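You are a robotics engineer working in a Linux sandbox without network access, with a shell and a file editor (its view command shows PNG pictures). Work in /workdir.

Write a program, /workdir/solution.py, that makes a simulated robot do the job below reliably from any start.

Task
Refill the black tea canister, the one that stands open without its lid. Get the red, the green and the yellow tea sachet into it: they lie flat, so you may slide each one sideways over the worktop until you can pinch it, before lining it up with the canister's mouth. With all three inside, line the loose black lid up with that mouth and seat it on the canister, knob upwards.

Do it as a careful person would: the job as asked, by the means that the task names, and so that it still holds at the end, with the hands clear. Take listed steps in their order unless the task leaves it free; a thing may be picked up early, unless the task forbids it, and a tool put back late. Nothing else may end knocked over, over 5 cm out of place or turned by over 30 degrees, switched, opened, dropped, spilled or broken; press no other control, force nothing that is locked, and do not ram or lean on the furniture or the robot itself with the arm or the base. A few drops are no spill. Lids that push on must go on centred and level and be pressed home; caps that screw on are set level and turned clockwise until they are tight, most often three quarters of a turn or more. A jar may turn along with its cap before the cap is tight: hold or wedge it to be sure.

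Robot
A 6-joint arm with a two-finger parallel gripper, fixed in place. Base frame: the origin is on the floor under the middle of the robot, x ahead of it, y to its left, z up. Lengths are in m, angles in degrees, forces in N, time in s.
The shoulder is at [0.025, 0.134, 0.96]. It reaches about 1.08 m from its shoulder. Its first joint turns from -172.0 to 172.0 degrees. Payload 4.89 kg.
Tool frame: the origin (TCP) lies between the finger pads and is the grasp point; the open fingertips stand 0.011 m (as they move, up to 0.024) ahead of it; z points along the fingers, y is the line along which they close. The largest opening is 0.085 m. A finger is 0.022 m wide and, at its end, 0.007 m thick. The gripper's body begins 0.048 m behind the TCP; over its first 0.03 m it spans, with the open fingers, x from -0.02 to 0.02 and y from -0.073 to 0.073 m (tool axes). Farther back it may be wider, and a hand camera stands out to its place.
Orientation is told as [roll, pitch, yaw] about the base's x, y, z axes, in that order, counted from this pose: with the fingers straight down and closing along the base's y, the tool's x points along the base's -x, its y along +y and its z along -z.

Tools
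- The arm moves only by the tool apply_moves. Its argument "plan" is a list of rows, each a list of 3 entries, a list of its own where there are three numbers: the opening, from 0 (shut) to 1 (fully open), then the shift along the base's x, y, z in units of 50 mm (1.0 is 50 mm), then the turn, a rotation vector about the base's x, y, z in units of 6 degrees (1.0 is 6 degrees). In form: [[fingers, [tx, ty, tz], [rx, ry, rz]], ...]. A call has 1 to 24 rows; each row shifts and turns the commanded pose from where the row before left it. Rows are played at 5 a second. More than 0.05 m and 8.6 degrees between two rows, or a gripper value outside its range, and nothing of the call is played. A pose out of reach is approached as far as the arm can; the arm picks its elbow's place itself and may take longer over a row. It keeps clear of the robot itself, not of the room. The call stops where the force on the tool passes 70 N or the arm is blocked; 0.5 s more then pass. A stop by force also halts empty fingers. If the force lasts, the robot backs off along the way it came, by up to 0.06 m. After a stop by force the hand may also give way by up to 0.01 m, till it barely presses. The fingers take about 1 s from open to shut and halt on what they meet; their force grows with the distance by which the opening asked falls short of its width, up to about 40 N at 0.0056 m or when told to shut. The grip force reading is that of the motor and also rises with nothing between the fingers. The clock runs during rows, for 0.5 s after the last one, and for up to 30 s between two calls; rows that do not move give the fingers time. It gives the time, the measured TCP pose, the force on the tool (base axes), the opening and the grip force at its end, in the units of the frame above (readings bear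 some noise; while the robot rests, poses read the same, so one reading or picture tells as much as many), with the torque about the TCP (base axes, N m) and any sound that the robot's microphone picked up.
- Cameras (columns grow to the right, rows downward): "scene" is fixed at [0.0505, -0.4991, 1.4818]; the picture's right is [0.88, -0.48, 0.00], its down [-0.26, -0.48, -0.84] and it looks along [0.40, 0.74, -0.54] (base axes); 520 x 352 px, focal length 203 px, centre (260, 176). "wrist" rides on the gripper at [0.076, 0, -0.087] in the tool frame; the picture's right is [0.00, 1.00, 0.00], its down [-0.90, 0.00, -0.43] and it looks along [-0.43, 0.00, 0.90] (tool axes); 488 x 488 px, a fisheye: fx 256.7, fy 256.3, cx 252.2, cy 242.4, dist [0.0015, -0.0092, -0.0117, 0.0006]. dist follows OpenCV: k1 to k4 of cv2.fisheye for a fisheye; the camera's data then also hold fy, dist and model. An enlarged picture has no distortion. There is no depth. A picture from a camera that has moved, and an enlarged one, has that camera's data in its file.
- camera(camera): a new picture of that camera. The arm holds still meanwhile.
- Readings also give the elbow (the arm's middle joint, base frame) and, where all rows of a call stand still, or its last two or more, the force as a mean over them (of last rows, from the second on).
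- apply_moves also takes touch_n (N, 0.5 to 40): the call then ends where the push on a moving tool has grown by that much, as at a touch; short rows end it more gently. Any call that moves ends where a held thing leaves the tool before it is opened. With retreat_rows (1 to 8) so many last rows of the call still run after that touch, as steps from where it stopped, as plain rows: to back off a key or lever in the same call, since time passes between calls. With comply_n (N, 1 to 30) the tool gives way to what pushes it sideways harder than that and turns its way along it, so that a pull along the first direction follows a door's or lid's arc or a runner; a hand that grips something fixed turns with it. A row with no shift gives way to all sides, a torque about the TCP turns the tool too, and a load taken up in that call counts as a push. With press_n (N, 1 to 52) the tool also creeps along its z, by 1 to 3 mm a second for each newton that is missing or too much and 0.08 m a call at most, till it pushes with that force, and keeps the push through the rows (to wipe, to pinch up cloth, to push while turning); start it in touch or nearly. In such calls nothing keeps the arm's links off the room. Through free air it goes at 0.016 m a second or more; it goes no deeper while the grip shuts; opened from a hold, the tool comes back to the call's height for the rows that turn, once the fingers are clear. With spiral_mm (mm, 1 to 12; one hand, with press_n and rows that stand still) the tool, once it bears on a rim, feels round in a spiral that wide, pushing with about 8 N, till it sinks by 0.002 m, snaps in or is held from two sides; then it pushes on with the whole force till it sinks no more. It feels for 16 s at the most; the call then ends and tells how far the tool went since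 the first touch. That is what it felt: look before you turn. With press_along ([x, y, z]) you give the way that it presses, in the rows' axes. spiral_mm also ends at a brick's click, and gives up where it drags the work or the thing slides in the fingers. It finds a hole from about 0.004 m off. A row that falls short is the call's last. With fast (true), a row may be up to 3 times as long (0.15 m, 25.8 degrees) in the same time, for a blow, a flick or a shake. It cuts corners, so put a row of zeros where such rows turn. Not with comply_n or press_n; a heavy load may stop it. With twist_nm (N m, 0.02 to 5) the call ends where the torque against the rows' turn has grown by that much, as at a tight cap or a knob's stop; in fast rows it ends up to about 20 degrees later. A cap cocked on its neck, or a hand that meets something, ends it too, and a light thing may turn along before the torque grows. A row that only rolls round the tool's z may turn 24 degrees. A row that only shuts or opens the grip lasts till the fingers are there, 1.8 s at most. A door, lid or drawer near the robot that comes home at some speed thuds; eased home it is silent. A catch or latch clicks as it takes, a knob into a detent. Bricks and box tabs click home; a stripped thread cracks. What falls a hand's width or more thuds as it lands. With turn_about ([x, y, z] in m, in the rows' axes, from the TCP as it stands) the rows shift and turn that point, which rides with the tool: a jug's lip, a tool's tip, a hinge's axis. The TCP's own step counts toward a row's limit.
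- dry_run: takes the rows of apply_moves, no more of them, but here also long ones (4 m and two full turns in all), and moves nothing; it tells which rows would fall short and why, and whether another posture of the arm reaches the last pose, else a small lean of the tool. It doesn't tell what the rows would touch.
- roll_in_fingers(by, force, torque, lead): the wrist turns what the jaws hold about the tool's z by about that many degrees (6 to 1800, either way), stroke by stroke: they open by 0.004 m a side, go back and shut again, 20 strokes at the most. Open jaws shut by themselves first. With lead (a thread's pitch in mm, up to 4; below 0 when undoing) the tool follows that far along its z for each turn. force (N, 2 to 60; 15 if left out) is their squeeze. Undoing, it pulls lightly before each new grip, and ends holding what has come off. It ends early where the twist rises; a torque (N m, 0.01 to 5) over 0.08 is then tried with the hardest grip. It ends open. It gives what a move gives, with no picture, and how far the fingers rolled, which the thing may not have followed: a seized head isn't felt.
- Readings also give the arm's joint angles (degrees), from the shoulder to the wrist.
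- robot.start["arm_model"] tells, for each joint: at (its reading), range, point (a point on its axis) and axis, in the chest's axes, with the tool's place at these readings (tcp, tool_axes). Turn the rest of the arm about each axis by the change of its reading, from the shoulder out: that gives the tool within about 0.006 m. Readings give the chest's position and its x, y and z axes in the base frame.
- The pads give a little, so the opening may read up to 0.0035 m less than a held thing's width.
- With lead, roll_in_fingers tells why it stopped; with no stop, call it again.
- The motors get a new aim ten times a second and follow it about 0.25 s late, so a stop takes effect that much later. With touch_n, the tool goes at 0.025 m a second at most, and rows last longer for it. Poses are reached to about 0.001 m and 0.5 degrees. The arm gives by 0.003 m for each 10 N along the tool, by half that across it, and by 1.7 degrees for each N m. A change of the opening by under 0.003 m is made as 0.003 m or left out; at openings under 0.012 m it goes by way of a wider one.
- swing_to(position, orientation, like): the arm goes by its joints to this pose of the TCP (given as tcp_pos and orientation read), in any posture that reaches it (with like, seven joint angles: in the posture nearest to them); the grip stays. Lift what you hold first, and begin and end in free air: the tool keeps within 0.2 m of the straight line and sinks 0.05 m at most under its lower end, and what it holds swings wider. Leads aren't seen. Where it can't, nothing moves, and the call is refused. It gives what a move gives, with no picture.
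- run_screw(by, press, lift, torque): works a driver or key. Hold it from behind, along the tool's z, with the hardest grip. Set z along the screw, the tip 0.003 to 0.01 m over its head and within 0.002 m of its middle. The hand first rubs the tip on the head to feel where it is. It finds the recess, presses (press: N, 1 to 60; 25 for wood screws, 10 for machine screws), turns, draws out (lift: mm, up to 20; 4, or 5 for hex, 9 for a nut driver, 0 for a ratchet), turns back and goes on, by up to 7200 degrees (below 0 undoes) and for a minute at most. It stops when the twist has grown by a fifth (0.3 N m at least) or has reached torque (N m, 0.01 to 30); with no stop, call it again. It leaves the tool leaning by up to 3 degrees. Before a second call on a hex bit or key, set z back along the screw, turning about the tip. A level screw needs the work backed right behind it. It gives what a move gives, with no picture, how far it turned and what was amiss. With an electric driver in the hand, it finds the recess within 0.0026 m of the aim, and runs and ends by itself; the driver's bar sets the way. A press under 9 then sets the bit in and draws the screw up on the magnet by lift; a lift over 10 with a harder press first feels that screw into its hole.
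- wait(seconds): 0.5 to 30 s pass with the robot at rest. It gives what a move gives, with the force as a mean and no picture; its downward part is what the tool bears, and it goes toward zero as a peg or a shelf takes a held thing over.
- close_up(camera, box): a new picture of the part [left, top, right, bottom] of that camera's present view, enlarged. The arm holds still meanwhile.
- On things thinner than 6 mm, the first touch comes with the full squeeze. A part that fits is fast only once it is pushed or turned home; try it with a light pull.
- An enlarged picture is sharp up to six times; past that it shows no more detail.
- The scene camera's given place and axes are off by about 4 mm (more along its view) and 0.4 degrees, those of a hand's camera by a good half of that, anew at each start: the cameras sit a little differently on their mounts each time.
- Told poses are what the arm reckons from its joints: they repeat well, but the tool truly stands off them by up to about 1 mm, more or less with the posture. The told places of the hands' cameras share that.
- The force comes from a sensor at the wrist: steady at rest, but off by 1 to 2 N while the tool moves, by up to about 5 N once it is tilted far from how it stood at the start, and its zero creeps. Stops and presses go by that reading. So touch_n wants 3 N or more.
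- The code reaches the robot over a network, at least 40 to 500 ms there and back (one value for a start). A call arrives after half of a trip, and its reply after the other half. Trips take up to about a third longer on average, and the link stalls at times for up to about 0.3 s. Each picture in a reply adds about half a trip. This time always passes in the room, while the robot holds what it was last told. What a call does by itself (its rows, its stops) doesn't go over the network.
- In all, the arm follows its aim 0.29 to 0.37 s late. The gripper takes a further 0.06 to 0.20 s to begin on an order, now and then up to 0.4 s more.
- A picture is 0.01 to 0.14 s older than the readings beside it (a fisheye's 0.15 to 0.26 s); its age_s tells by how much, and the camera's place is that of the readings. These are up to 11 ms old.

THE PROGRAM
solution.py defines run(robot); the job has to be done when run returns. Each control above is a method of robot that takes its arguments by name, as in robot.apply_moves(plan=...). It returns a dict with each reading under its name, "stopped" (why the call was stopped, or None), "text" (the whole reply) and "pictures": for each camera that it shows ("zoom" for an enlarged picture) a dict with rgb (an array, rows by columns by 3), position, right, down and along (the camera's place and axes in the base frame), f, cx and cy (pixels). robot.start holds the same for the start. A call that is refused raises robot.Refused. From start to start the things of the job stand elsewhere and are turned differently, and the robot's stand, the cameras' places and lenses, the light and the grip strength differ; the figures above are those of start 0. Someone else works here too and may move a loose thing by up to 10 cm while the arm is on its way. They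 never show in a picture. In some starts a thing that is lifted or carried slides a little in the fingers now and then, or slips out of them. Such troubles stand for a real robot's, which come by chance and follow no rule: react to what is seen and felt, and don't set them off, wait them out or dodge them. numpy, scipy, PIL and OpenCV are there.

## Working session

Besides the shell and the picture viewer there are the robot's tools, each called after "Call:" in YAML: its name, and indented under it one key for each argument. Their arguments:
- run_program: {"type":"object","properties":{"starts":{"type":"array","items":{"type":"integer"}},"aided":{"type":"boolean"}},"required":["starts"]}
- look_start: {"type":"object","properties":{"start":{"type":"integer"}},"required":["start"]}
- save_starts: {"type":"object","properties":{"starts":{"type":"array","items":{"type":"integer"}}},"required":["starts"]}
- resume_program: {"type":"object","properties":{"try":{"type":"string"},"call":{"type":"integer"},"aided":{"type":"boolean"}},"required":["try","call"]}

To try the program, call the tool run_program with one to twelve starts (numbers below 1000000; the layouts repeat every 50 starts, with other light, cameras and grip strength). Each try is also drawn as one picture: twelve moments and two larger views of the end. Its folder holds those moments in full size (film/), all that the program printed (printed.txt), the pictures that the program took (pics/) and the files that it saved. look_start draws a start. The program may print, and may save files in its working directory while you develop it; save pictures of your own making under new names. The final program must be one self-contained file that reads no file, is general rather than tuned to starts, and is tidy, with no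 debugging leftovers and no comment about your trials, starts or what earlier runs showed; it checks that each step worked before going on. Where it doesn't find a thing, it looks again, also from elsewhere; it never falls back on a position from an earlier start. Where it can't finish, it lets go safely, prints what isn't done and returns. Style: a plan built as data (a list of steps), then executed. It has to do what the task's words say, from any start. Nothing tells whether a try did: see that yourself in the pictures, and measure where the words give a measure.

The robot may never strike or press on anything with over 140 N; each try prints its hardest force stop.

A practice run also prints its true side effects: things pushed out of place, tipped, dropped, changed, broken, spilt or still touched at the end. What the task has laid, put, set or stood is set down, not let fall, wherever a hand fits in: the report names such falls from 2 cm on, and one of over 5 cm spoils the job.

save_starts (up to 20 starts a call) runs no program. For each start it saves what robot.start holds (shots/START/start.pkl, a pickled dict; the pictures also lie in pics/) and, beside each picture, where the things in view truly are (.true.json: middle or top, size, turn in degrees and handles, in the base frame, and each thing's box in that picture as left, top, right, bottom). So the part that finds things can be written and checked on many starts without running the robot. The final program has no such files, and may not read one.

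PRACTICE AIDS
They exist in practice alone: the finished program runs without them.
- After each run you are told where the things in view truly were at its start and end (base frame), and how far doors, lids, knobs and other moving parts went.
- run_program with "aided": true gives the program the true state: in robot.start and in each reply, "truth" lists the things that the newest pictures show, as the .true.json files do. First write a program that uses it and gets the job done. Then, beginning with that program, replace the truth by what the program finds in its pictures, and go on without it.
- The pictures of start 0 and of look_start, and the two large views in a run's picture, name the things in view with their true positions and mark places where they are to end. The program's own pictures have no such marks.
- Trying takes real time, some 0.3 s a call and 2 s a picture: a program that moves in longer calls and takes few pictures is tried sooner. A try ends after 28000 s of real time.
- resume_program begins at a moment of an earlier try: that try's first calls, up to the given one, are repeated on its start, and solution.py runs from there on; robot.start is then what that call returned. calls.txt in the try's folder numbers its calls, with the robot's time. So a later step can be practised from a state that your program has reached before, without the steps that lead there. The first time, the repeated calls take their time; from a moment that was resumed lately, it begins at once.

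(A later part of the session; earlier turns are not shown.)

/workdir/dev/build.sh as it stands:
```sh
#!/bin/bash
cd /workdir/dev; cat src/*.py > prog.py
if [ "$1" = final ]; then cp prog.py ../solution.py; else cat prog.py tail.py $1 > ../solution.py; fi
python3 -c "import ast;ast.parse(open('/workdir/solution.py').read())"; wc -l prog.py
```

```bash
cd /workdir; cat dev/src/30_see*
```

```text
# ---------------------------------------------------------------- pictures

def moved_frame(x, frame):
    """A frame (origin, axes) shifted by x[:3] and turned by x[3:], both along its own axes."""
    origin, axes = frame
    return origin + axes @ x[:3], axes @ Rotation.from_rotvec(x[3:]).as_matrix()


def level_frame(origin, turn):
    return origin, np.array([heading(turn), heading(turn + 90), UP]).T


def level_grid(centre, span, step):
    line = np.arange(-span, span, step)
    return centre + np.stack(np.meshgrid(line, line, [0.0], indexing="ij"), -1)[:, :, 0]


def camera_axes(picture):
    return np.array([picture[k] for k in ("right", "down", "along")], float).T


def hand_parts(opening):
    """The corners, in the tool frame, of the parts of the hand that its camera sees."""
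    face, tip = opening / 2, fingertip(opening)
    body = [(x, y, z) for x in (-0.02, 0.02) for y in (-0.04, 0.04) for z in (-0.064, -0.11)]
    pad = [(x, face + y, tip + z) for x in (-0.0115, 0.0115) for y in (-0.001, 0.008) for z in (0, -0.039)]
    back = [(x, face + y, tip + z) for x in (-0.008, 0.008)
            for y, z in ((0.013, -0.005), (0.03, -0.045), (0.005, -0.045))]
    link = [(x, y, z) for x in (-0.02, 0.02)
            for y, z in ((face, tip - 0.04), (face + 0.033, tip - 0.043), (0.006, -0.075), (0.07, -0.09))]
    return [np.array(body)] + [np.array(part) * (1, side, 1) for part in (pad, back, link) for side in (1, -1)]


class View:
    """A picture of the hand camera, with the place of the tool and a corrected place of the camera."""

    def __init__(self, picture, reading, mount, error):
        self.data, self.opening = picture, reading["opening"]
        told = camera_axes(picture)
        self.tool = np.array(reading["tcp_pos"]), told @ mount[1].T
        self.told = self.tool[0] + self.tool[1] @ mount[0], told
        self.eye, self.axes = moved_frame(error, self.told)
        rgb = cv2.GaussianBlur(picture["rgb"].astype(np.float32), (0, 0), 0.7)
        low = rgb.min(2)
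        bright = (low >= np.percentile(low, 80)) & (low <= np.percentile(low, 97))
        self.rgb = rgb / np.maximum(np.median(rgb[bright], axis=0), 1)
        self.value = self.rgb.max(2)
        self.open_air = self.lens_circle()
        for part in hand_parts(reading["opening"]):
            self.hide(self.from_tool(part))

    def from_tool(self, points):
        return self.tool[0] + points @ self.tool[1].T

    def pixels(self, points, frame=None):
        eye, axes = frame or (self.eye, self.axes)
        x, y, z = np.moveaxis((points - eye) @ axes, -1, 0)
        if self.data.get("model") == "fisheye":
            aside = np.maximum(np.hypot(x, y), 1e-9)
            angle = np.minimum(np.arctan2(aside, z), 1.3)
            scale = angle * np.polyval(np.append(self.data["dist"][::-1], 1), angle ** 2) / aside
        else:
            scale = 1 / np.maximum(z, 1e-3)
        return np.stack([self.data["cx"] + self.data["f"] * x * scale,
                         self.data["cy"] + self.data.get("fy", self.data["f"]) * y * scale], -1)

    def pixel_size(self, point):
        return np.linalg.norm(point - self.eye) / self.data["f"]

    def at(self, image, points, frame=None):
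        """The image's values where these points appear; zero outside the picture."""
        uv = np.clip(self.pixels(points, frame), -9, 9999).astype(np.float32).reshape(-1, 2)
        rows = np.resize(uv, (len(uv) // 1024 + 1, 1024, 2))
        return cv2.remap(image, rows, None, cv2.INTER_LINEAR).ravel()[:len(uv)].reshape(points.shape[:-1])

    def clear(self, points):
        return self.at(self.open_air, points) > 0.9

    def lens_circle(self):
        mask = np.zeros(self.value.shape, np.float32)
        ring = self.eye + (1.65 * heading(np.arange(0, 360, 10.0)) + UP) @ self.axes.T
        return cv2.fillConvexPoly(mask, np.round(self.pixels(ring)).astype(np.int32), 1)

    def hide(self, corners):
        """Leave out what lies behind a body with these corners."""
        uv = np.clip(self.pixels(corners), -3000, 3000)
        hull = cv2.convexHull(np.round(uv).astype(np.int32))
        cv2.fillConvexPoly(self.open_air, hull, 0)
        cv2.polylines(self.open_air, [hull], True, 0, 5)

    def colour(self, name):
        """From zero to one: how surely each pixel has this colour, even if glare has paled it."""
        hue = cv2.cvtColor(self.rgb, cv2.COLOR_RGB2HSV)[..., 0]
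        chroma = (self.value - self.rgb.min(2)) / (self.value + 0.15)
        middle, spread, least = HUES[name]
        return np.float32(ramp(np.abs(wrap(hue - middle)), spread + 3, spread - 3) * ramp(chroma, least, 1.8 * least)
                          * ramp(self.value, 0.08, 0.14) * self.open_air)

    def tint(self, name):
        """A smooth measure of a colour, whose steps mark the edges of a thing of that colour."""
        return (self.rgb @ np.float32(TINTS[name])) / (self.value + 0.15)


def fit_outline(view, image, outline, start, spread, reaches, least):
    """Move a model's outline onto the steps down in an image.

    outline(x) gives points and their outward directions. The result is the fitted x and the
    share of the outline that lies on a step of at least the given height.
    """
    x, share = np.array(start, float), 0.0
    for reach in reaches:
        points, outward = outline(x)
        offsets = np.linspace(-1.5 * reach, 1.5 * reach, 121)
        across = points[:, None] + offsets[:, None] * outward[:, None]
        sums = np.cumsum(view.at(image, across), axis=1)
        steps = (2 * sums[:, 20:-20] - sums[:, :-40] - sums[:, 40:]) / 20
        best = steps.argmax(1)
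        good = (steps.max(1) > least) & (best > 0) & (best < 80) & view.clear(across[:, 40:81:10]).all(1)
        if good.sum() < 8:
            return x, 0.0
        found = points + (offsets[best + 20] + reach / 80)[:, None] * outward
        along = np.cross(np.linalg.svd(outward, full_matrices=False)[2][2], outward)
        sheet = unit(np.cross(found - view.eye, along))
        sheet /= (sheet * outward).sum(1, keepdims=True)
        scale = max(reach / 6, 0.0004)

        def misses(y):
            return ((outline(y)[0] - found) * sheet).sum(1)[good] / scale

        def residuals(y):
            miss = misses(y)
            return np.append(np.sign(miss) * np.sqrt(np.log1p(miss ** 2)), (y - start) / spread)

        x = least_squares(residuals, x, x_scale=spread, max_nfev=12).x
        share = (np.abs(misses(x)) * scale < max(reach / 3, 0.001)).sum() / len(points)
    return x, share


def silhouette(view, feet, profile, count):
    """Points on the outline of upright round things as the view sees them, and their outward directions."""
    outward = heading(np.arange(count) * 360.0 / count)
    radius, height = np.array(profile).T
    feet = np.asarray(feet)[..., None, :]
    out = (((feet - view.eye) * outward).sum(-1)[..., None] + radius) / np.maximum(
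        view.eye[2] - feet[..., 2:] - height, 0.01)
    ring = out.argmax(-1)[..., None]
    return feet + radius[ring] * outward + height[ring] * UP, outward


def black_score(view, feet, profile, slack):
    """For each foot: the evidence that a black thing of this profile stands there, and how much is in view."""
    points, outward = silhouette(view, feet, profile, 28)
    inside, outside = points - slack * outward, points + slack * outward
    seen = view.clear(inside) & view.clear(outside)
    dark, light = view.at(view.value, inside), view.at(view.value, outside)
    edge = ramp((light + 0.04) / (dark + 0.04), 1.4, 2.4) - 1.5 * ramp(dark, 0.3, 0.5)
    return (edge * seen).mean(-1), seen.mean(-1)


def has_left(view, foot, profile):
    """Whether the view shows bare worktop where a black thing should be."""
    points, outward = silhouette(view, foot, profile, 60)
    inside = points - 0.012 * outward
    bright = view.clear(inside) & (view.at(view.rgb.min(2), inside) > 0.4)
    return bright.sum() >= 7


def fit_black(view, foot, profile, reaches, lift=1e-5):
    """The foot of a black round thing fitted to its outline; lift is how far its height may differ."""
    pixel = view.pixel_size(foot + profile[-1][1] * UP)
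    x, share = fit_outline(view, -np.sqrt(view.value),
                           lambda x: silhouette(view, x[:3], np.subtract(profile, (x[3], 0)), 90),
                           np.append(foot, 1.3 * pixel), np.array([0.03, 0.03, lift, pixel / 3]),
                           np.maximum(reaches, 3.5 * pixel), 0.13)
    return x[:3], share


def copper_at(view, centre, radius):
    """The share of a small level disc that is seen to look like copper."""
    disc = centre + radius * np.vstack([r * heading(np.arange(0, 360, 20.0)) for r in (0.3, 0.6, 0.85)])
    red, _, blue = (view.at(channel, disc) for channel in cv2.split(view.rgb))
    return np.mean(view.clear(disc) & (red - blue > 0.025 + 0.2 * red))


def sachet_outline(view, frame, blur):
    """Points on the outline of a sachet, whose frame lies in its middle, and their outward directions."""
    origin, axes = frame
    points, outward = [], []
    for k, side in product((0, 1), (1, -1)):
        out = side * axes[:, k]
        edge = origin + out * (SACHET[k] / 2 - blur)
        face = np.sign((view.eye - edge) @ axes[:, 2]) * axes[:, 2] * (SACHET[2] / 2 - 0.001)
        edge = edge + (-face if (view.eye - edge) @ out > 0 else face)
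        points.append(edge + np.linspace(-0.42, 0.42, 16)[:, None] * SACHET[1 - k] * axes[:, 1 - k])
        outward.append(np.tile(out, (16, 1)))
    return np.vstack(points), np.vstack(outward)


def fit_sachet(view, colour, frame, spread, reaches):
    """A sachet's frame fitted to its outline; spread bounds its shift and turn along its own axes."""
    blur = view.pixel_size(frame[0])
    x, share = fit_outline(view, view.tint(colour), lambda x: sachet_outline(view, moved_frame(x[:6], frame), x[6]),
                           np.append(np.zeros(6), blur / 2), np.append(spread, blur / 4), reaches, 0.035)
    return moved_frame(x[:6], frame), share


def fit_lying(view, colour, frame):
    return fit_sachet(view, colour, frame, (0.02, 0.02, 1e-5, 1e-5, 1e-5, 0.3), (0.008, 0.004, 0.003))


def fit_propped(view, colour, frame):
    """The plan view of a sachet that may rest on something else, and its share of fitting outline."""
    (origin, axes), share = fit_sachet(view, colour, frame, (0.02, 0.02, 0.008, 0.2, 0.2, 0.3), (0.012, 0.006, 0.003))
    return level_frame(np.append(origin[:2], frame[0][2]), bearing(axes[:, 0])), share


def spot_sachet(view, colour, centre, span):
    """The best place and turn for a sachet lying within span of the centre, and its share of fitting outline."""
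    step = 0.003
    grid = level_grid(centre, span, step)
    evidence = view.at(view.colour(colour), grid + UP * SACHET[2] / 2)
    u, v = np.meshgrid(*[np.arange(-19, 20) * step] * 2, indexing="ij")
    best = (0.3, None, None)
    for turn in np.arange(0, 180, 10.0):
        c, s, _ = heading(turn)
        beyond = np.maximum(np.abs(c * u + s * v) - SACHET[0] / 2, np.abs(c * v - s * u) - SACHET[1] / 2)
        kernel = np.where(beyond < 0, np.where(beyond > -0.008, 1.3, 0.8), -1.0 * (beyond < 0.008))
        score = cv2.filter2D(evidence, -1, (kernel / (beyond < 0).sum()).astype(np.float32),
                             borderType=cv2.BORDER_CONSTANT)
        if score.max() > best[0]:
            best = score.max(), grid[np.unravel_index(score.argmax(), score.shape)], turn
    if best[1] is None:
        return None, 0.0
    return max((fit_lying(view, colour, level_frame(best[1], best[2] + k)) for k in (0, 90)), key=lambda fit: fit[1])


def topmost_colour(view, foot):
    """The colour of the sachet that lies uppermost on the canister's dark floor, or None."""
    points = level_grid(foot + 0.015 * UP, 0.08, 0.0015).reshape(-1, 3)
    radius = np.linalg.norm((points - foot)[:, :2], axis=1)
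    rgb = np.stack([view.at(channel, points) for channel in cv2.split(view.rgb)], -1)
    glow = rgb[radius < 0.035].mean(0) - rgb[(radius > MOUTH) & (radius < 0.08)].mean(0)
    hue = wrap(cv2.cvtColor((glow - glow.min())[None, None], cv2.COLOR_RGB2HSV)[0, 0, 0])
    names = [name for name, (low, high) in HUES_IN_SHADE.items() if low < hue <= high]
    return names[0] if names and np.ptp(glow) > 0.002 else None


def pad_error(view):
    """The camera's shift and turn on its mount, from where the edges of the open finger pads appear."""
    face, tip = view.opening / 2, fingertip(view.opening)
    edges = (((-0.005, face, tip - 0.0012), (0.008, face, tip - 0.0012), (0, -1, 0)),
             ((-0.0105, face, tip - 0.008), (-0.0105, face, tip - 0.035), (0, -1, 0)),
             ((0.011, face + 0.0019, tip - 0.006), (0.011, face + 0.0019, tip - 0.034), (0, 1, 0)))
    lines = [np.array(edge) * (1, side, 1) @ view.tool[1].T for edge in edges for side in (1, -1)]
    points = view.tool[0] + np.vstack([np.linspace(a, b, 12) for a, b, _ in lines])
    along = np.repeat([unit(b - a) for a, b, _ in lines], 12, axis=0)
    outward = np.repeat([out for _, _, out in lines], 12, axis=0)
    image, spread = -np.sqrt(view.value), np.array([0.004, 0.004, 0.004, 0.001, 0.001, 0.005])

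    def contrast(shift):
        frame = moved_frame(np.append(shift, np.zeros(3)), view.told)
        return np.minimum(view.at(image, points - 0.001 * outward, frame)
                          - view.at(image, points + 0.001 * outward, frame), 0.3).mean()

    line = np.arange(-0.006, 0.0061, 0.001)
    error = np.append(max(product(line, line, line[::2]), key=contrast), np.zeros(3))
    for reach in (0.002, 0.001):
        frame = moved_frame(error, view.told)
        offsets = np.linspace(-reach, reach, 41)
        across = points[:, None] + offsets[:, None] * outward[:, None]
        steps = -np.gradient(cv2.GaussianBlur(view.at(image, across, frame), (15, 1), 2.5), axis=1)
        found = view.pixels(points + offsets[steps.argmax(1), None] * outward, frame)
        run = unit(view.pixels(points + 0.001 * along, frame) - view.pixels(points, frame))

        def misses(x):
            off = view.pixels(points, moved_frame(x, view.told)) - found
            return off[:, 0] * run[:, 1] - off[:, 1] * run[:, 0]

        error = least_squares(lambda x: np.append(misses(x) / 0.4, x / spread), error, loss="soft_l1",
                              x_scale=spread).x
    return error, np.mean(np.abs(misses(error)) < 1.0)


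def find_corner(view):
    """The frame (depth, right, up) at the inner corner of the L-shaped worktop, and its edges' contrast."""
    light = np.log(view.rgb.min(2) + 0.04)
    depth, right = np.meshgrid(np.arange(-0.1, 0.9, 0.004), np.arange(-0.3, 0.7, 0.004), indexing="ij")
    best, run = (-1.0, None), 100
    for turn in np.arange(38, 52.1, 0.5):
        axes = np.array([heading(turn), heading(turn - 90), UP]).T
        points = np.stack([depth, right, np.full_like(depth, TOP - EDGE_DROP)], -1) @ axes.T
        image, seen = view.at(light, points), view.clear(points)
        inward, sideways = (np.clip(np.gradient(image, axis=k), -0.4, 0.4) * seen for k in (0, 1))
        score = cv2.blur(inward, (run, 1), anchor=(run - 1, 0)) + cv2.blur(sideways, (1, run), anchor=(0, run - 1))
        score[:run] = score[:, :run] = 0
        if score.max() > best[0]:
            best = score.max(), (points[np.unravel_index(score.argmax(), score.shape)] * (1, 1, 0), axes)
    return best[::-1]
```

```bash
cd /workdir; cat dev/src/40_arm* dev/src/50_room*
```

```text
# ---------------------------------------------------------------- the arm's controls

class Arm:
    """The robot's controls in terms of poses, with its latest reading."""

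    def __init__(self, robot):
        self.robot, self.reading, self.grip = robot, robot.start, WIDEST
        picture = robot.start["pictures"]["wrist"]
        self.mount = (picture["position"] - self.pose[:3]) @ self.axes, self.axes.T @ camera_axes(picture)
        self.error = np.zeros(6)
        self.first_view = View(picture, self.reading, self.mount, self.error)

    @property
    def axes(self):
        return Rotation.from_euler("xyz", self.reading["orientation"], degrees=True).as_matrix() * (-1, 1, -1)

    @property
    def pose(self):
        """The measured pose; its yaw counts whole turns of the last joint."""
        x, y, z = self.axes.T
        pose = np.append(self.reading["tcp_pos"], (bearing(y) - 90, np.degrees(np.arctan2(x[2], -z[2]))))
        pose[3] += 360 * np.round((arm_posture(pose[None])[1][0] - self.reading["joint angles"][-1]) / 360)
        return pose

    @property
    def opening(self):
        return self.reading["opening"]

    def row(self, shift=(0, 0, 0), turn=(0, 0, 0)):
        return [float(self.grip / WIDEST), [float(s) / 0.05 for s in shift], [float(t) / 6 for t in turn]]

    def play(self, rows, **options):
        """Play the rows; the result is why the arm stopped short, or None."""
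        for first in range(0, len(rows), 24):
            try:
                self.reading = self.robot.apply_moves(plan=rows[first:first + 24], **options)
            except self.robot.Refused as refusal:
                raise Setback(f"a move was refused: {refusal}") from None
            if self.reading["stopped"]:
                return self.reading["stopped"]
        return None

    def move(self, *goals, step=0.04, **options):
        """Follow straight lines through the goals; the result is why the arm stopped short, or None."""
        here, axes, rows = self.pose, self.axes, []
        for goal in goals:
            for pose in between(here, goal, step, 7.0)[1:]:
                turn = Rotation.from_matrix(tool_axes(pose) @ axes.T).as_rotvec(degrees=True)
                rows.append(self.row(pose[:3] - here[:3], turn))
                here, axes = pose, tool_axes(pose)
            rows.append(self.row())
        return self.play(rows + [self.row()], **options)

    def go(self, *goals, **options):
        """Move, and insist on arriving."""
        stopped = self.move(*goals, **options)
        if not stopped and np.linalg.norm(self.pose[:3] - goals[-1][:3]) > 0.0015:
            stopped = self.move(goals[-1], **options)
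        if stopped or not near(self.pose, goals[-1]):
            raise Setback(f"a move ended early: {stopped or 'it fell short'}")

    def touch(self, goal, step=0.004):
        """Go gently towards a goal until something is felt."""
        if not self.move(goal, step=step, touch_n=4):
            raise Setback("nothing was felt where a touch was due")

    def press(self, force):
        self.play([self.row()] * 10, press_n=force, press_along=[0, 0, -1])

    def set_grip(self, opening):
        if abs(opening - self.grip) > 0.001:
            self.grip = opening
            self.play([self.row()] * 5)

    def view(self, box=None):
        reply = self.robot.close_up(camera="wrist", box=box) if box else self.robot.camera(camera="wrist")
        return View(reply["pictures"]["zoom" if box else "wrist"], self.reading, self.mount, self.error)


# ---------------------------------------------------------------- what is known of the room

def kind(name):
    return name.split()[0]


def title(name):
    return f"{name} sachet" if name in HUES else name


def overlap(frame, other):
    """Whether one of two sachets lies on the other."""
    face = level_grid(np.zeros(3), 0.5, 0.099).reshape(-1, 3) * SACHET
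    return box_gap((frame[0] + face @ frame[1].T - other[0]) @ other[1], -SACHET / 2, SACHET / 2).min() < -0.001


class Room:
    """The kitchen's frame, the feet of the black things and the frames of the lying sachets."""

    def __init__(self):
        self.kitchen, self.feet, self.sachets = None, {}, {}

    def local(self, points):
        return (points - self.kitchen[0]) @ self.kitchen[1]

    def place(self, depth, right, up):
        return self.kitchen[0] + self.kitchen[1] @ (depth, right, up)

    def exposure(self, points):
        """How far these points stray at most from where a falling thing would stay on the worktop."""
        return max(box_gap(self.local(points), *SAFE_GROUND).max(), 0)

    def pile(self, colour):
        """This sachet and those that lie under or on it."""
        return [name for name, frame in self.sachets.items() if overlap(self.sachets[colour], frame)]

    def gap(self, points, *skip):
        """Each point's distance from everything but the things to skip."""
        local = self.local(points)
        gaps = [box_gap(local, *box) for box in FITTINGS]
        gaps += [cone_gap(local, self.local(foot) + (depth, right, 0), *cone)
                 for name, foot in self.feet.items() if name not in skip
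                 for depth, right, *cone in KEEP_OUT[kind(name)]]
        gaps += [box_gap((points - origin) @ axes, -SACHET / 2, SACHET / 2) - 0.002
                 for colour, (origin, axes) in self.sachets.items() if colour not in skip]
        return np.min(gaps, 0)

    def worth(self, spot, *skip):
        """How good a place is for taking a thing from: open around and above, safe and well within reach."""
        return (min(self.gap(spot, *skip), 0.13) + min(self.gap(spot + 0.6 * UP), 0.08) / 2 - 2 * self.exposure(spot)
                - max(np.linalg.norm((spot - AXIS)[:2]) - 0.76, 0))

    def spare(self, poses, opening, load, skip):
        """For each pose, the least room left: to things, to the arm's full stretch, to its last joint's stop."""
        stretch, roll, links = arm_posture(poses)
        balls = np.vstack([hand_balls(opening), load])
        radii = np.append(balls[:, 3], np.full(links.shape[1], LINK_RADIUS))
        gaps = self.gap(np.hstack([placed(balls, poses), links]), skip) - radii
        return np.min([gaps.min(1), (REACH - stretch) / 2, (ROLL_LIMIT - np.abs(roll)) / 500], 0)

    def cheapest(self, ways, skip=None, taken=None, least=0.0):
        """The cheapest way that is clear, or None. Tight ways cost more, the way already taken costs less."""
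        best, lowest = None, np.inf
        priced = [(way.cost - 1.5 * bool(taken and all(map(near, way.poses, taken.poses))), way) for way in ways]
        for cost, way in sorted(priced, key=lambda pair: pair[0]):
            if cost >= lowest:
                break
            poses = np.vstack([between(a, b, 0.02, 10) for a, b in zip(way.poses, way.poses[1:])])
            spare = self.spare(poses, way.opening, way.load, skip).min()
            cost += 1.2 * ramp(spare, 0.012, 0.0) + 100 * max(-spare, 0)
            if spare >= least and cost < lowest:
                best, lowest = way, cost
        return best

    def route(self, start, goal, opening, load):
        """Poses that lead up from the start and over to the goal: directly, or turning the hand at a hub."""
        ways = []
        for slant in (0, 1):
            up = raised(start, TRAVEL, slant)
            routes = [[up, goal]]
            for spot in HUBS:
                hub = self.place(*spot, max(min(up[2], goal[2]), TRAVEL))
                routes.append([up, np.append(hub, up[3:]), np.append(hub, goal[3:]), goal])
            for poses in routes:
                places = np.array([start] + poses)[:, :3]
                cost = np.linalg.norm(np.diff(places, axis=0), axis=1).sum() + 0.2 * len(poses)
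                ways.append(Way(cost + (10 * self.exposure(places[1:]) if len(load) else 0),
                                [start] + poses, opening, load))
        way = self.cheapest(ways, least=min(self.spare(np.array([start, goal]), opening, load, None).min(), 0) - 0.003)
        if way is None:
            raise Setback("there is no clear route for the arm")
        return way.poses[1:]

    def search_black(self, views, name, centre, span):
        """The likeliest foot of a black thing around the centre, clear of the other ones; or None."""
        profile = PROFILES[kind(name)]
        feet = level_grid(centre * (1, 1, 0) + TOP * UP, span, 0.008).reshape(-1, 3)
        free = box_gap(self.local(feet), *WORK_AREA) < 0
        for other, foot in self.feet.items():
            if other != name:
                free &= np.linalg.norm((feet - foot)[:, :2], axis=1) > (0.13 if other == "kettle" else 0.105)
        feet = feet[free]
        if len(feet) == 0:
            return None
        evidence, seen = np.array([black_score(view, feet, profile, 0.008) for view in views]).transpose(1, 0, 2)
        score = evidence.sum(0) / (seen.sum(0) + 0.3)
        best = score.argmax()
        if score[best] < (0.52 if name == "lid" else 0.45):
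            return None
        foot, share = fit_black(views[evidence[:, best].argmax()], feet[best], profile, (0.012, 0.005))
        return foot if share > 0.4 else feet[best]

    def take_stock(self, views):
        """Find the black things anew; the result tells whether the open canister and its lid are among them.

        The open canister is the one without a knob or, once it is known, the one near its last place.
        """
        known, self.feet, middle = self.feet.get("canister"), {}, self.place(0.28, 0.0, TOP)
        for name in ("kettle", "closed 1", "closed 2", "closed 3", "lid"):
            foot = self.search_black(views, name, middle, 0.55)
            if foot is not None:
                self.feet[name] = foot
        knobs = {name: max(copper_at(view, foot + (SEATED + KNOB_HEIGHT) * UP, KNOB_RADIUS) for view in views)
                 for name, foot in self.feet.items() if name.startswith("closed")}
        if known is not None:
            knobs = {name: knob for name, knob in knobs.items() if np.linalg.norm(self.feet[name] - known) < 0.125}
        name = min(knobs, key=knobs.get, default=None)
        if name is None or known is None and knobs[name] > 0.15:
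            self.feet.update({} if known is None else {"canister": known})
            return False
        self.feet["canister"] = self.feet.pop(name)
        if "lid" not in self.feet and knobs[name] > 0.1:
            self.feet["lid"] = self.feet["canister"] + SEATED * UP
        return "lid" in self.feet

    def track(self, view):
        """Follow the canisters and the lid if someone has moved them."""
        for name, foot in self.feet.items():
            if name != "kettle" and has_left(view, foot, PROFILES[kind(name)]):
                foot = self.search_black([view], name, foot, 0.13)
                if foot is None:
                    raise Setback(f"the {name} is no longer where it was")
                self.feet[name] = foot

    def search_sachet(self, view, colour):
        """The frame of a sachet anywhere on the worktop, but not in the canister, and its share of fitting outline."""
        view.hide(self.feet["canister"] + CANISTER_HEIGHT * UP + MOUTH * heading(np.arange(0, 360, 30.0)))
        return spot_sachet(view, colour, self.place(0.25, -0.05, TOP + SACHET[2] / 2), 0.42)
```

```bash
cd /workdir; cat dev/src/55_ways* dev/src/60_job* dev/src/70_run*
```

```text
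# ---------------------------------------------------------------- ways to take and to bring things

def yaws_at(point, first, step):
    """The yaws, in steps from the first, that the last joint may allow at this place."""
    yaws = first + step * np.arange(-540 // step, 540 // step)
    return yaws[np.abs(yaws - bearing(point - AXIS) + 10) < 185]


def in_hand(frame, pose):
    """A frame of the room as seen from the tool."""
    return (frame[0] - pose[:3]) @ tool_axes(pose), tool_axes(pose).T @ frame[1]


def load_balls(name, frame):
    """Balls along the edge of the lid or of a sachet."""
    if name == "lid":
        points, radius = (LID_RADIUS - 0.005) * heading(np.arange(0, 360, 30.0)) + LID_PLUG * UP, LID_PLUG
    else:
        points, radius = np.array(list(product((-0.5, 0, 0.5), (-0.5, 0, 0.5), (0,)))) * SACHET, SACHET[2] / 2
    return np.column_stack([frame[0] + points @ frame[1].T, np.full(len(points), radius)])


def width_across(frame, yaw):
    """The side of a sachet that fingers at this yaw close on."""
    return SACHET[np.abs(heading(yaw + 90) @ frame[1]).argmax()]


def way_down(cost, poses, hover, slant, opening, load=NO_LOAD):
    """A way from the travel height down to a hover and on through the poses."""
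    above = shifted(poses[0], hover * UP)
    return Way(cost + 0.05 * slant, [raised(above, TRAVEL, slant), above, *poses], opening, load)


def pinch_ways(room, colour):
    """Ways to pinch a sachet by two opposite edges; if it lies on another one, the fingers may stand on that."""
    origin, axes = frame = room.sachets[colour]
    floors = (0, SACHET[2] + 0.003)[:len(room.pile(colour))]
    for yaw, pitch, along, play, floor, slant in product(yaws_at(origin, bearing(axes[:, 0]), 90),
                                                         (0, 12, -12, 24, -24, 35, -35, 45), (0, 0.01, -0.01),
                                                         (0.013, 0.008), floors, (0, 1)):
        width = width_across(frame, yaw)
        grip = fingers_on(origin + along * heading(yaw) + (floor - SACHET[2] / 2) * UP, width + play, yaw, pitch)
        cost = (pitch / 26) ** 2 + 30 * abs(along) + 40 * width - 80 * play + 300 * floor + abs(yaw - EASY_YAW) / 1000
        load = load_balls(colour, in_hand((origin + 0.025 * UP, axes), grip))
        yield way_down(cost, [grip], 0.03, slant, width + play, load if slant else NO_LOAD)


def slide_ways(room, colour):
    """Ways to drag a sachet by its upper face towards more open ground, but never towards a drop."""
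    (origin, axes), pile = room.sachets[colour], room.pile(colour)
    edge = load_balls(colour, (origin, axes))[:, :3]
    for direction in heading(np.arange(0, 360, 30.0)):
        swept = edge + np.array([0.02, 0.04, 0.06])[:, None, None] * direction
        if (room.gap(swept, *pile).min() < min(room.gap(edge, *pile).min(), 0) - 0.001
                or room.exposure(origin + 0.06 * direction) > max(room.exposure(origin), 0.02)):
            continue
        worth = room.worth(origin + 0.05 * direction, *pile)
        for yaw, pitch, lead, slant in product(yaws_at(origin, 0, 15), (0, 15, -15, 30, -30, 45, 55),
                                               (-0.018, 0.008), (0, 1)):
            start = fingers_on(origin + lead * direction + 1.5 * SACHET[2] * UP, 0.0, yaw, pitch)
            yield way_down(abs(pitch) / 30 + 30 * lead - 60 * worth, [start, shifted(start, 0.06 * direction)],
                           0.045, slant, 0.0)


def knob_pose(foot, yaw, pitch):
    """The pose that holds the lid's knob with the fingertips just clear of its dome."""
    back = (LID_DOME + 0.002 + finger_drop(2 * KNOB_RADIUS, pitch) - KNOB_HEIGHT) / np.cos(np.radians(pitch))
    return pose_with((0, 0, back), foot + KNOB_HEIGHT * UP, yaw, pitch)


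def knob_ways(room):
    """Ways to grip the lid's knob. Those that cannot reach the mouth come last: they serve to move the lid."""
    foot = room.feet["lid"]
    for pitch in PITCHES:
        frame = in_hand((foot, np.eye(3)), knob_pose(foot, 0, pitch))
        load = load_balls("lid", frame)
        seat = room.cheapest(mouth_ways(room, frame[0], load, 2 * KNOB_RADIUS, (pitch,), FOR_LID, EASY_YAW),
                             "lid", least=0.005)
        cost, seat_yaw = (seat.cost, seat.poses[0][3]) if seat else (20 + pitch / 40, EASY_YAW)
        for yaw, slant in product(yaws_at(foot, 0, 15), (0, 1)):
            yield way_down(cost + abs(yaw - seat_yaw) / 300, [knob_pose(foot, yaw, pitch)], 0.045, slant, 0.062,
                           load if slant else NO_LOAD)


def holding_over(point, middle, load, yaw, pitch):
    """The pose that holds a load's middle over a point, with load and fingers just above it."""
    pose = pose_with(middle, point, yaw, pitch)
    lowest = (placed(load, pose[None])[0, :, 2] - load[:, 3]).min(initial=pose[2] - finger_drop(0.0, pitch))
    return shifted(pose, (point[2] + 0.016 - lowest) * UP)


def mouth_ways(room, middle, load, opening, pitches, approach, yaw_now):
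    """Ways that come level towards the canister's mouth: the stops, the pose over it, and that pose tilted."""
    mouth = room.feet["canister"] + CANISTER_HEIGHT * UP
    for yaw, pitch in product(yaws_at(mouth, 0, 15), pitches):
        over, tilted = (holding_over(mouth, middle, load, yaw, pitch + tilt) for tilt in (0, approach.tilt))
        poses = [raised(shifted(over, back * heading(yaw)), TRAVEL) for back in approach.stops] + [over, tilted]
        cost = abs(pitch - 10) / 40 + abs(yaw - yaw_now) / 400 + 10 * room.exposure(np.array(poses)[:, :3])
        yield Way(cost, poses, opening, load)


def set_down_ways(room, middle, load, pitch, yaw_now):
    """Ways to set a load down level on open worktop."""
    for spot in level_grid(room.place(0.22, -0.03, TOP), 0.2, 0.04).reshape(-1, 3):
        worth = room.worth(spot)
        for yaw, slant in product(yaws_at(spot, yaw_now, 60), (0, 1)):
            yield way_down(abs(yaw - yaw_now) / 100 - 60 * worth, [holding_over(spot, middle, load, yaw, pitch)],
                           0.02, slant, WIDEST, load)

# ---------------------------------------------------------------- the steps of the job

Held = namedtuple("Held", "name frame width pitch")


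class Job:
    """The steps. Each checks its own outcome and raises Setback if it is not as it should be."""

    def __init__(self, robot):
        self.arm, self.room, self.held = Arm(robot), Room(), None
        self.pinches, self.inside, self.second_go = dict.fromkeys(HUES, 0), set(), False

    # ---- moving and looking

    @property
    def load(self):
        return load_balls(*self.held[:2]) if self.held else NO_LOAD

    def travel(self, goal):
        poses = self.room.route(self.arm.pose, goal, self.arm.opening, self.load)
        self.arm.go(*poses, step=0.025 if self.held else 0.04)
        self.check_hold()

    def rise(self):
        """Go up to the travel height by the clearer way, and open the empty hand."""
        clear = shifted(self.arm.pose, 0.03 * UP * (self.arm.pose[2] < TRAVEL))
        self.arm.go(clear, step=0.01)
        ways = [Way(slant / 20, [clear, raised(clear, TRAVEL, slant)], self.arm.opening, NO_LOAD) for slant in (0, 1)]
        self.arm.go(self.room.cheapest(ways, least=-1).poses[1])
        self.arm.set_grip(WIDEST)

    def bring_camera(self, depth, right, up, yaw, pitch):
        yaw += bearing(self.room.kitchen[1][:, 0])
        self.travel(within_reach(pose_with(self.arm.mount[0], self.room.place(depth, right, up), yaw, pitch)))

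    def view_from(self, spot, box=None):
        self.bring_camera(*spot)
        return self.arm.view(box)

    def look(self):
        """Take a picture from here, and bring the held thing, the canister and the lid up to date."""
        view = self.arm.view()
        if self.held:
            self.measure_load(view)
            middle = self.load[:, :3].mean(0)
            view.hide(view.from_tool(middle + 1.1 * (self.load[:, :3] - middle)))
        self.room.track(view)
        return view

    def check_hold(self):
        if self.held and self.arm.opening < self.held.width - 0.002:
            name, self.held = self.held.name, None
            raise Setback(f"the {title(name)} has slipped from the fingers")

    def measure_load(self, view):
        """Find how the held thing sits in the fingers."""
        (tcp, axes), (origin, turn) = view.tool, self.held.frame
        frame = tcp + axes @ origin, axes @ turn
        if self.held.name == "lid":
            foot, share = fit_black(view, frame[0], PROFILES["lid"], (0.012, 0.005, 0.002), 0.01)
            frame = foot, frame[1]
        else:
            frame, share = fit_sachet(view, self.held.name, frame, (0.005, 0.005, 0.003, 0.1, 0.1, 0.03),
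                                      (0.01, 0.005, 0.002))
        if share > 0.3:
            self.held = self.held._replace(frame=((frame[0] - tcp) @ axes, axes.T @ frame[1]))

    def measure_black(self, view, name):
        foot, share = fit_black(view, self.room.feet[name], PROFILES[name], (0.012, 0.005, 0.002))
        if share < 0.3:
            raise Setback(f"the {name}'s outline is not clear")
        self.room.feet[name] = foot

    def measure_sachets(self, view, wanted):
        """Refine the places of the sachets in view; insist on seeing the wanted one unless the hand hides it."""
        for colour, known in list(self.room.sachets.items()):
            frame, share = fit_lying(view, colour, known)
            if share < 0.85:
                other, better = spot_sachet(view, colour, known[0], 0.17)
                if better > share + 0.12:
                    frame, share = other, better
            in_view = view.clear(sachet_outline(view, known, 0)[0]).mean()
            due = colour == wanted and in_view > 0.4
            if due and 0.2 < share < 0.85 * in_view:
                other, better = fit_propped(view, colour, frame)
                if better > share + 0.12:
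                    frame, share = other, better
            if share > (0.45 * in_view if due else 0.8):
                self.room.sachets[colour] = frame
            elif due:
                raise Setback(f"the {colour} sachet is no longer where it was")

    def approach(self, name, ways):
        """Bring the hand down to a hover over a thing, looking on the way.

        ways() lists the ways to it as it lies at present. The result is the one taken, or None if none is clear.
        """
        way = None
        for _ in range(9):
            taken, way = way, self.room.cheapest(ways(), name, way)
            if way is None or taken and near(self.arm.pose, way.poses[1]):
                return way
            if taken and near(self.arm.pose, way.poses[0]):
                self.arm.set_grip(way.opening)
                self.arm.go(way.poses[1], touch_n=6)
            else:
                self.travel(way.poses[0])
            view = self.look()
            if name == "lid":
                self.measure_black(view, name)
            else:
                self.measure_sachets(view, name)
        raise Setback(f"the {title(name)} does not keep its place")

    def take(self, name, frame, widths):
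        """Grip a thing firmly across one of its widths, and lift it."""
        self.arm.set_grip(0.0)
        if not any(-0.0025 < self.arm.opening - width < 0.003 for width in widths):
            raise Setback(f"the fingers missed the {title(name)}: they stand {self.arm.opening:.4f} m apart")
        pose = self.arm.pose
        origin, axes = in_hand(frame, pose)
        self.held, self.second_go = Held(name, (origin * (1, 0, 1), axes), self.arm.opening, pose[4]), False
        self.room.feet.pop(name, None)
        self.room.sachets.pop(name, None)
        self.arm.go(shifted(pose, 0.03 * UP), step=0.01)
        self.check_hold()

    def let_go(self, play):
        width, self.held = self.arm.opening, None
        self.arm.set_grip(min(width + play, WIDEST))

    # ---- getting to know the room

    def find_kitchen(self):
        """Find the worktop's inner corner, looking from above it until two looks agree."""
        self.room.kitchen, _ = find_corner(self.arm.first_view)
        for _ in range(4):
            before = self.room.kitchen[0]
            self.room.kitchen, contrast = find_corner(self.view_from(OVERVIEW))
            if contrast > 0.3 and np.linalg.norm(self.room.kitchen[0] - before) < 0.04:
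                return
        raise Setback("the worktop's corner is not clear")

    def calibrate(self):
        """Correct the camera's place on the hand by how it sees the finger pads against the bare worktop."""
        error, share = pad_error(self.view_from(PLAIN_SPOT, PADS_IN_PICTURE))
        if share > 0.5:
            self.arm.error = error

    def survey(self):
        """Find all things anew; while the open canister or the lid is not seen, look from other places."""
        for aside in (0.0, -0.07, 0.07):
            views = [self.view_from(np.add(spot, (-abs(aside), aside, 0, 0, 0))) for spot in SURVEY_SPOTS]
            if self.room.take_stock(views):
                break
        if "canister" not in self.room.feet:
            raise Setback("no open canister is seen")
        shares, found = dict.fromkeys(HUES, 0.45), {}
        for view in views:
            for colour in [colour for colour in HUES if shares[colour] < 0.95 and colour not in self.inside]:
                frame, share = self.room.search_sachet(view, colour)
                if share > shares[colour]:
                    shares[colour], found[colour] = share, frame
        covered = {colour: frame for colour, frame in self.room.sachets.items()
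                   if any(overlap(frame, other) for other in found.values())}
        self.room.sachets = covered | found

    def peek(self):
        """Look straight down into the canister; the result is the colour of the uppermost sachet in it."""
        eye = self.room.feet["canister"] + (CANISTER_HEIGHT + 0.17) * UP
        here, ways = self.arm.pose, []
        for yaw, pitch in product(yaws_at(eye, here[3], 15), range(0, 60, 10)):
            pose = pose_with(self.arm.mount[0], eye, yaw, pitch)
            ways.append(Way(np.abs(pose - here)[3:].sum() / 100, [pose, pose], self.arm.opening, NO_LOAD))
        way = self.room.cheapest(ways)
        if way is None:
            raise Setback("the camera cannot be brought over the canister")
        self.travel(way.poses[0])
        view = self.look()
        return topmost_colour(view, self.room.feet["canister"])

    def locate(self, colour):
        """Look from more places for a sachet that has not been seen, and at last in the canister itself."""
        for spot in SEARCH_SPOTS:
            if self.held or colour in self.room.sachets:
                return
            view = self.view_from(spot)
            self.room.track(view)
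            frame, share = self.room.search_sachet(view, colour)
            if share > 0.5:
                self.room.sachets[colour] = frame
        if colour not in self.room.sachets:
            if self.peek() != colour:
                raise Setback(f"the {colour} sachet is seen neither on the worktop nor in the canister")
            self.inside.add(colour)

    # ---- the sachets

    def slide(self, colour):
        """Drag a sachet a few centimetres towards open ground with the shut fingertips."""
        way = self.approach(colour, lambda: slide_ways(self.room, colour))
        if way is None:
            raise Setback(f"there is no room to reach the {colour} sachet")
        start, end = way.poses[2:]
        self.arm.go(shifted(start, 0.015 * UP), touch_n=6)
        self.arm.touch(shifted(start, -0.009 * UP))
        self.arm.press(6)
        self.arm.move(shifted(self.arm.pose, (end - start)[:3]), step=0.005, press_n=6, press_along=[0, 0, -1])
        origin, axes = self.room.sachets[colour]
        self.room.sachets[colour] = origin + (self.arm.pose - start)[:3] * (1, 1, 0), axes
        self.rise()
        self.measure_sachets(self.look(), colour)

    def pinch(self, colour):
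        """Pinch a sachet by two edges, sliding it first if it is hemmed in or has proved hard to take."""
        if self.held:
            return
        self.pinches[colour] += 1
        if self.pinches[colour] % 3 == 0:
            self.slide(colour)
        for _ in range(6):
            way = self.approach(colour, lambda: pinch_ways(self.room, colour))
            if way is not None:
                break
            self.slide(colour)
        else:
            raise Setback(f"the {colour} sachet stays hemmed in")
        grip, frame = way.poses[2], self.room.sachets[colour]
        self.arm.set_grip(way.opening)
        self.arm.go(way.poses[1], shifted(grip, 0.012 * UP), step=0.01)
        self.arm.touch(shifted(grip, -0.014 * UP))
        if self.arm.pose[2] > grip[2] + 0.003:
            raise Setback(f"a finger came down on something beside the {colour} sachet")
        swing = finger_drop(width_across(frame, grip[3]), grip[4]) - finger_drop(self.arm.opening, grip[4])
        self.arm.go(shifted(self.arm.pose, (swing + 0.0008) * UP))
        self.take(colour, frame, SACHET[:2])
        self.pinches[colour] = 0

    def line_up(self, pitches, approach):
        """Bring the held thing over the canister's mouth, looking at both from the stops on the way."""
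        way, passed = None, 0
        for _ in range(10):
            way = self.room.cheapest(mouth_ways(self.room, self.held.frame[0], self.load, self.arm.opening,
                                                pitches, approach, self.arm.pose[3]), taken=way)
            if way is None:
                raise Setback("there is no clear way to the canister's mouth")
            *stops, over, _ = way.poses
            passed = next((k + 1 for k, pose in enumerate(stops) if passed and near(self.arm.pose, pose)), 0)
            if passed == len(stops):
                self.arm.go(raised(over, TRAVEL), over, step=0.02)
                return self.check_hold()
            self.travel(stops[passed])
            view = self.look()
            passed += 1
            if passed == len(stops):
                self.measure_black(view, "canister")
        raise Setback("the canister does not keep its place")

    def line_up_sachet(self, colour):
        self.line_up(PITCHES, FOR_SACHET)

    def let_in(self, colour):
        """Lower the sachet into the mouth as far as the hand fits, and let go of it."""
        canister, over = self.room.feet["canister"], self.arm.pose
        self.look()
        if not np.allclose(self.room.feet["canister"], canister):
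            raise Setback("the canister has been moved")
        poses = np.array([shifted(over, -depth * UP) for depth in np.arange(0, 0.14, 0.002)])
        balls = hand_balls(self.held.width + 0.008)
        gaps = cone_gap(placed(balls, poses), canister, BELLY, MOUTH, CANISTER_HEIGHT, True) - balls[:, 3]
        deepest = poses[np.argmax(gaps.min(1) < 0.006)]
        self.arm.move(deepest, touch_n=4)
        self.check_hold()
        if self.arm.pose[2] > deepest[2] + 0.012:
            raise Setback(f"the {colour} sachet caught on the rim")
        self.let_go(0.007)
        self.arm.go(raised(over, TRAVEL), step=0.02)

    def check_inside(self, colour):
        if self.peek() != colour:
            self.survey()
            if colour in self.room.sachets:
                raise Setback(f"the {colour} sachet lies outside the canister")
        self.inside.add(colour)

    # ---- the lid

    def grip_lid(self):
        if self.held:
            return
        if "lid" not in self.room.feet:
            raise Setback("the lid is not seen")
        way = self.approach("lid", lambda: knob_ways(self.room))
        if way is None:
            raise Setback("there is no room to reach the lid's knob")
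        self.arm.go(*way.poses[1:], step=0.01, touch_n=5)
        foot = self.room.feet["lid"]
        self.take("lid", (foot, np.eye(3)), [2 * KNOB_RADIUS])
        if foot[2] > TOP + LID_HEIGHT:
            self.free_hand()
            raise Setback("the lid was taken askew off the canister, and is set down to be taken level")

    def line_up_lid(self):
        self.line_up((self.held.pitch,), FOR_LID)

    def seat_lid(self):
        """Dip the lid's near edge into the mouth, draw it against the wall there, level it and press it in."""
        over, middle = self.arm.pose, self.held.frame[0]
        ahead, mouth = heading(over[3]), self.room.feet["canister"] + CANISTER_HEIGHT * UP
        dipped = pose_with(middle, mouth - 0.008 * ahead, over[3], over[4] + FOR_LID.tilt)
        self.arm.go(shifted(dipped, 0.016 * UP))
        self.arm.touch(shifted(dipped, -0.012 * UP), step=0.001)
        self.check_hold()
        self.arm.move(shifted(self.arm.pose, 0.002 * UP))
        self.arm.move(shifted(self.arm.pose, 0.012 * ahead), step=0.003, touch_n=8)
        pose, edge = self.arm.pose, middle + MOUTH * ahead @ tool_axes(over)
        self.arm.move(pose_with(edge, pose[:3] + tool_axes(pose) @ edge, *over[3:]), step=0.001, touch_n=6)
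        self.arm.press(15)
        if self.arm.pose[2] < pose[2] - 0.02:
            raise Setback("the canister does not bear the lid")
        self.let_go(0.02)
        self.arm.go(shifted(self.arm.pose, 0.05 * UP), step=0.015)

    def press_home(self):
        """Press on the knob with the shut fingertips; its height tells whether the lid is home."""
        self.look()
        self.arm.set_grip(0.0)
        home = fingers_on(self.room.feet["canister"] + (SEATED + LID_HEIGHT) * UP, 0.0, *self.arm.pose[3:])
        self.arm.go(shifted(home, 0.015 * UP), step=0.015)
        self.arm.touch(shifted(home, -0.008 * UP))
        self.arm.press(20)
        self.arm.go(shifted(home, 0.01 * UP))
        self.arm.touch(shifted(home, -0.008 * UP))
        proud = self.arm.pose[2] - home[2]
        self.arm.go(shifted(home, 0.04 * UP))
        if abs(proud) > 0.0025:
            raise Setback(f"the lid's knob stands {proud * 1000:.1f} mm higher than when seated")

    def withdraw(self):
        self.free_hand()
        self.bring_camera(*SURVEY_SPOTS[1])

    # ---- after a setback

    def set_down(self):
        way = self.room.cheapest(set_down_ways(self.room, self.held.frame[0], self.load, self.held.pitch,
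                                               self.arm.pose[3]))
        if way is not None:
            self.travel(way.poses[0])
            self.arm.go(way.poses[1], touch_n=6)
        self.arm.move(np.append((*self.arm.pose[:2], TOP), self.arm.pose[3:]), step=0.005, touch_n=4)
        self.let_go(0.01)

    def free_hand(self):
        """Set down what is held, and loosen the fingers from whatever else they may have caught."""
        with suppress(Setback):
            self.check_hold()
        if self.held:
            self.set_down()
        elif self.arm.opening > self.arm.grip + 0.001:
            self.let_go(0.01)
        self.rise()

    def recover(self):
        """Give a thing that is still held a second go; else free the hand and take stock again."""
        with suppress(Setback):
            self.check_hold()
        if self.held and not self.second_go:
            self.second_go = True
            self.arm.go(shifted(self.arm.pose, 0.03 * UP), step=0.01)
        elif self.room.feet:
            self.free_hand()
            self.survey()


# ---------------------------------------------------------------- the plan

Task = namedtuple("Task", "goal steps arguments needs")

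SURVEY = Task("the worktop is surveyed", [Job.find_kitchen, Job.calibrate, Job.survey], (), [])
SACHETS = [Task(f"the {colour} sachet is in the canister",
                [Job.locate, Job.pinch, Job.line_up_sachet, Job.let_in, Job.check_inside], (colour,), [SURVEY])
           for colour in ("red", "green", "yellow")]
LID = Task("the lid is seated", [Job.grip_lid, Job.line_up_lid, Job.seat_lid, Job.press_home], (), SACHETS)
PLAN = [SURVEY, *SACHETS, LID, Task("the hand is clear", [Job.withdraw], (), [SURVEY])]
ATTEMPTS = 10


def carry_out(job, task):
    """Run a task's steps, starting over after each setback; the result tells whether it is done."""
    for attempt in range(ATTEMPTS):
        try:
            if attempt:
                job.recover()
            for step in task.steps:
                if not job.inside.intersection(task.arguments):
                    step(job, *task.arguments)
            return True
        except Setback as setback:
            print(f"Setback: {setback}.")
    with suppress(Setback):
        job.free_hand()
    return False


def run(robot):
    job, done = Job(robot), []
    for task in PLAN:
        if all(need in done for need in task.needs) and carry_out(job, task):
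            done.append(task)
        print(f"{'Done' if task in done else 'NOT DONE'}: {task.goal}.")
```

```bash
cd /workdir/dev; ./build.sh; cat tail.py; ls ../runs | tail -3
```

```text
1265 prog.py


class Recorder:
    def __init__(s, robot):
        import pickle
        s.r=robot; s.start=robot.start; s.Refused=robot.Refused; s.f=open('log.pkl','wb'); s.p=pickle
        s.p.dump(('start',{},robot.start),s.f); s.f.flush()
    def __getattr__(s, name):
        def call(**k):
            r=getattr(s.r,name)(**k); s.p.dump((name,k,r),s.f); s.f.flush(); return r
        return call
_run=run
def run(robot):
    _run(Recorder(robot))
027_start26
027_start5
027_start8
```

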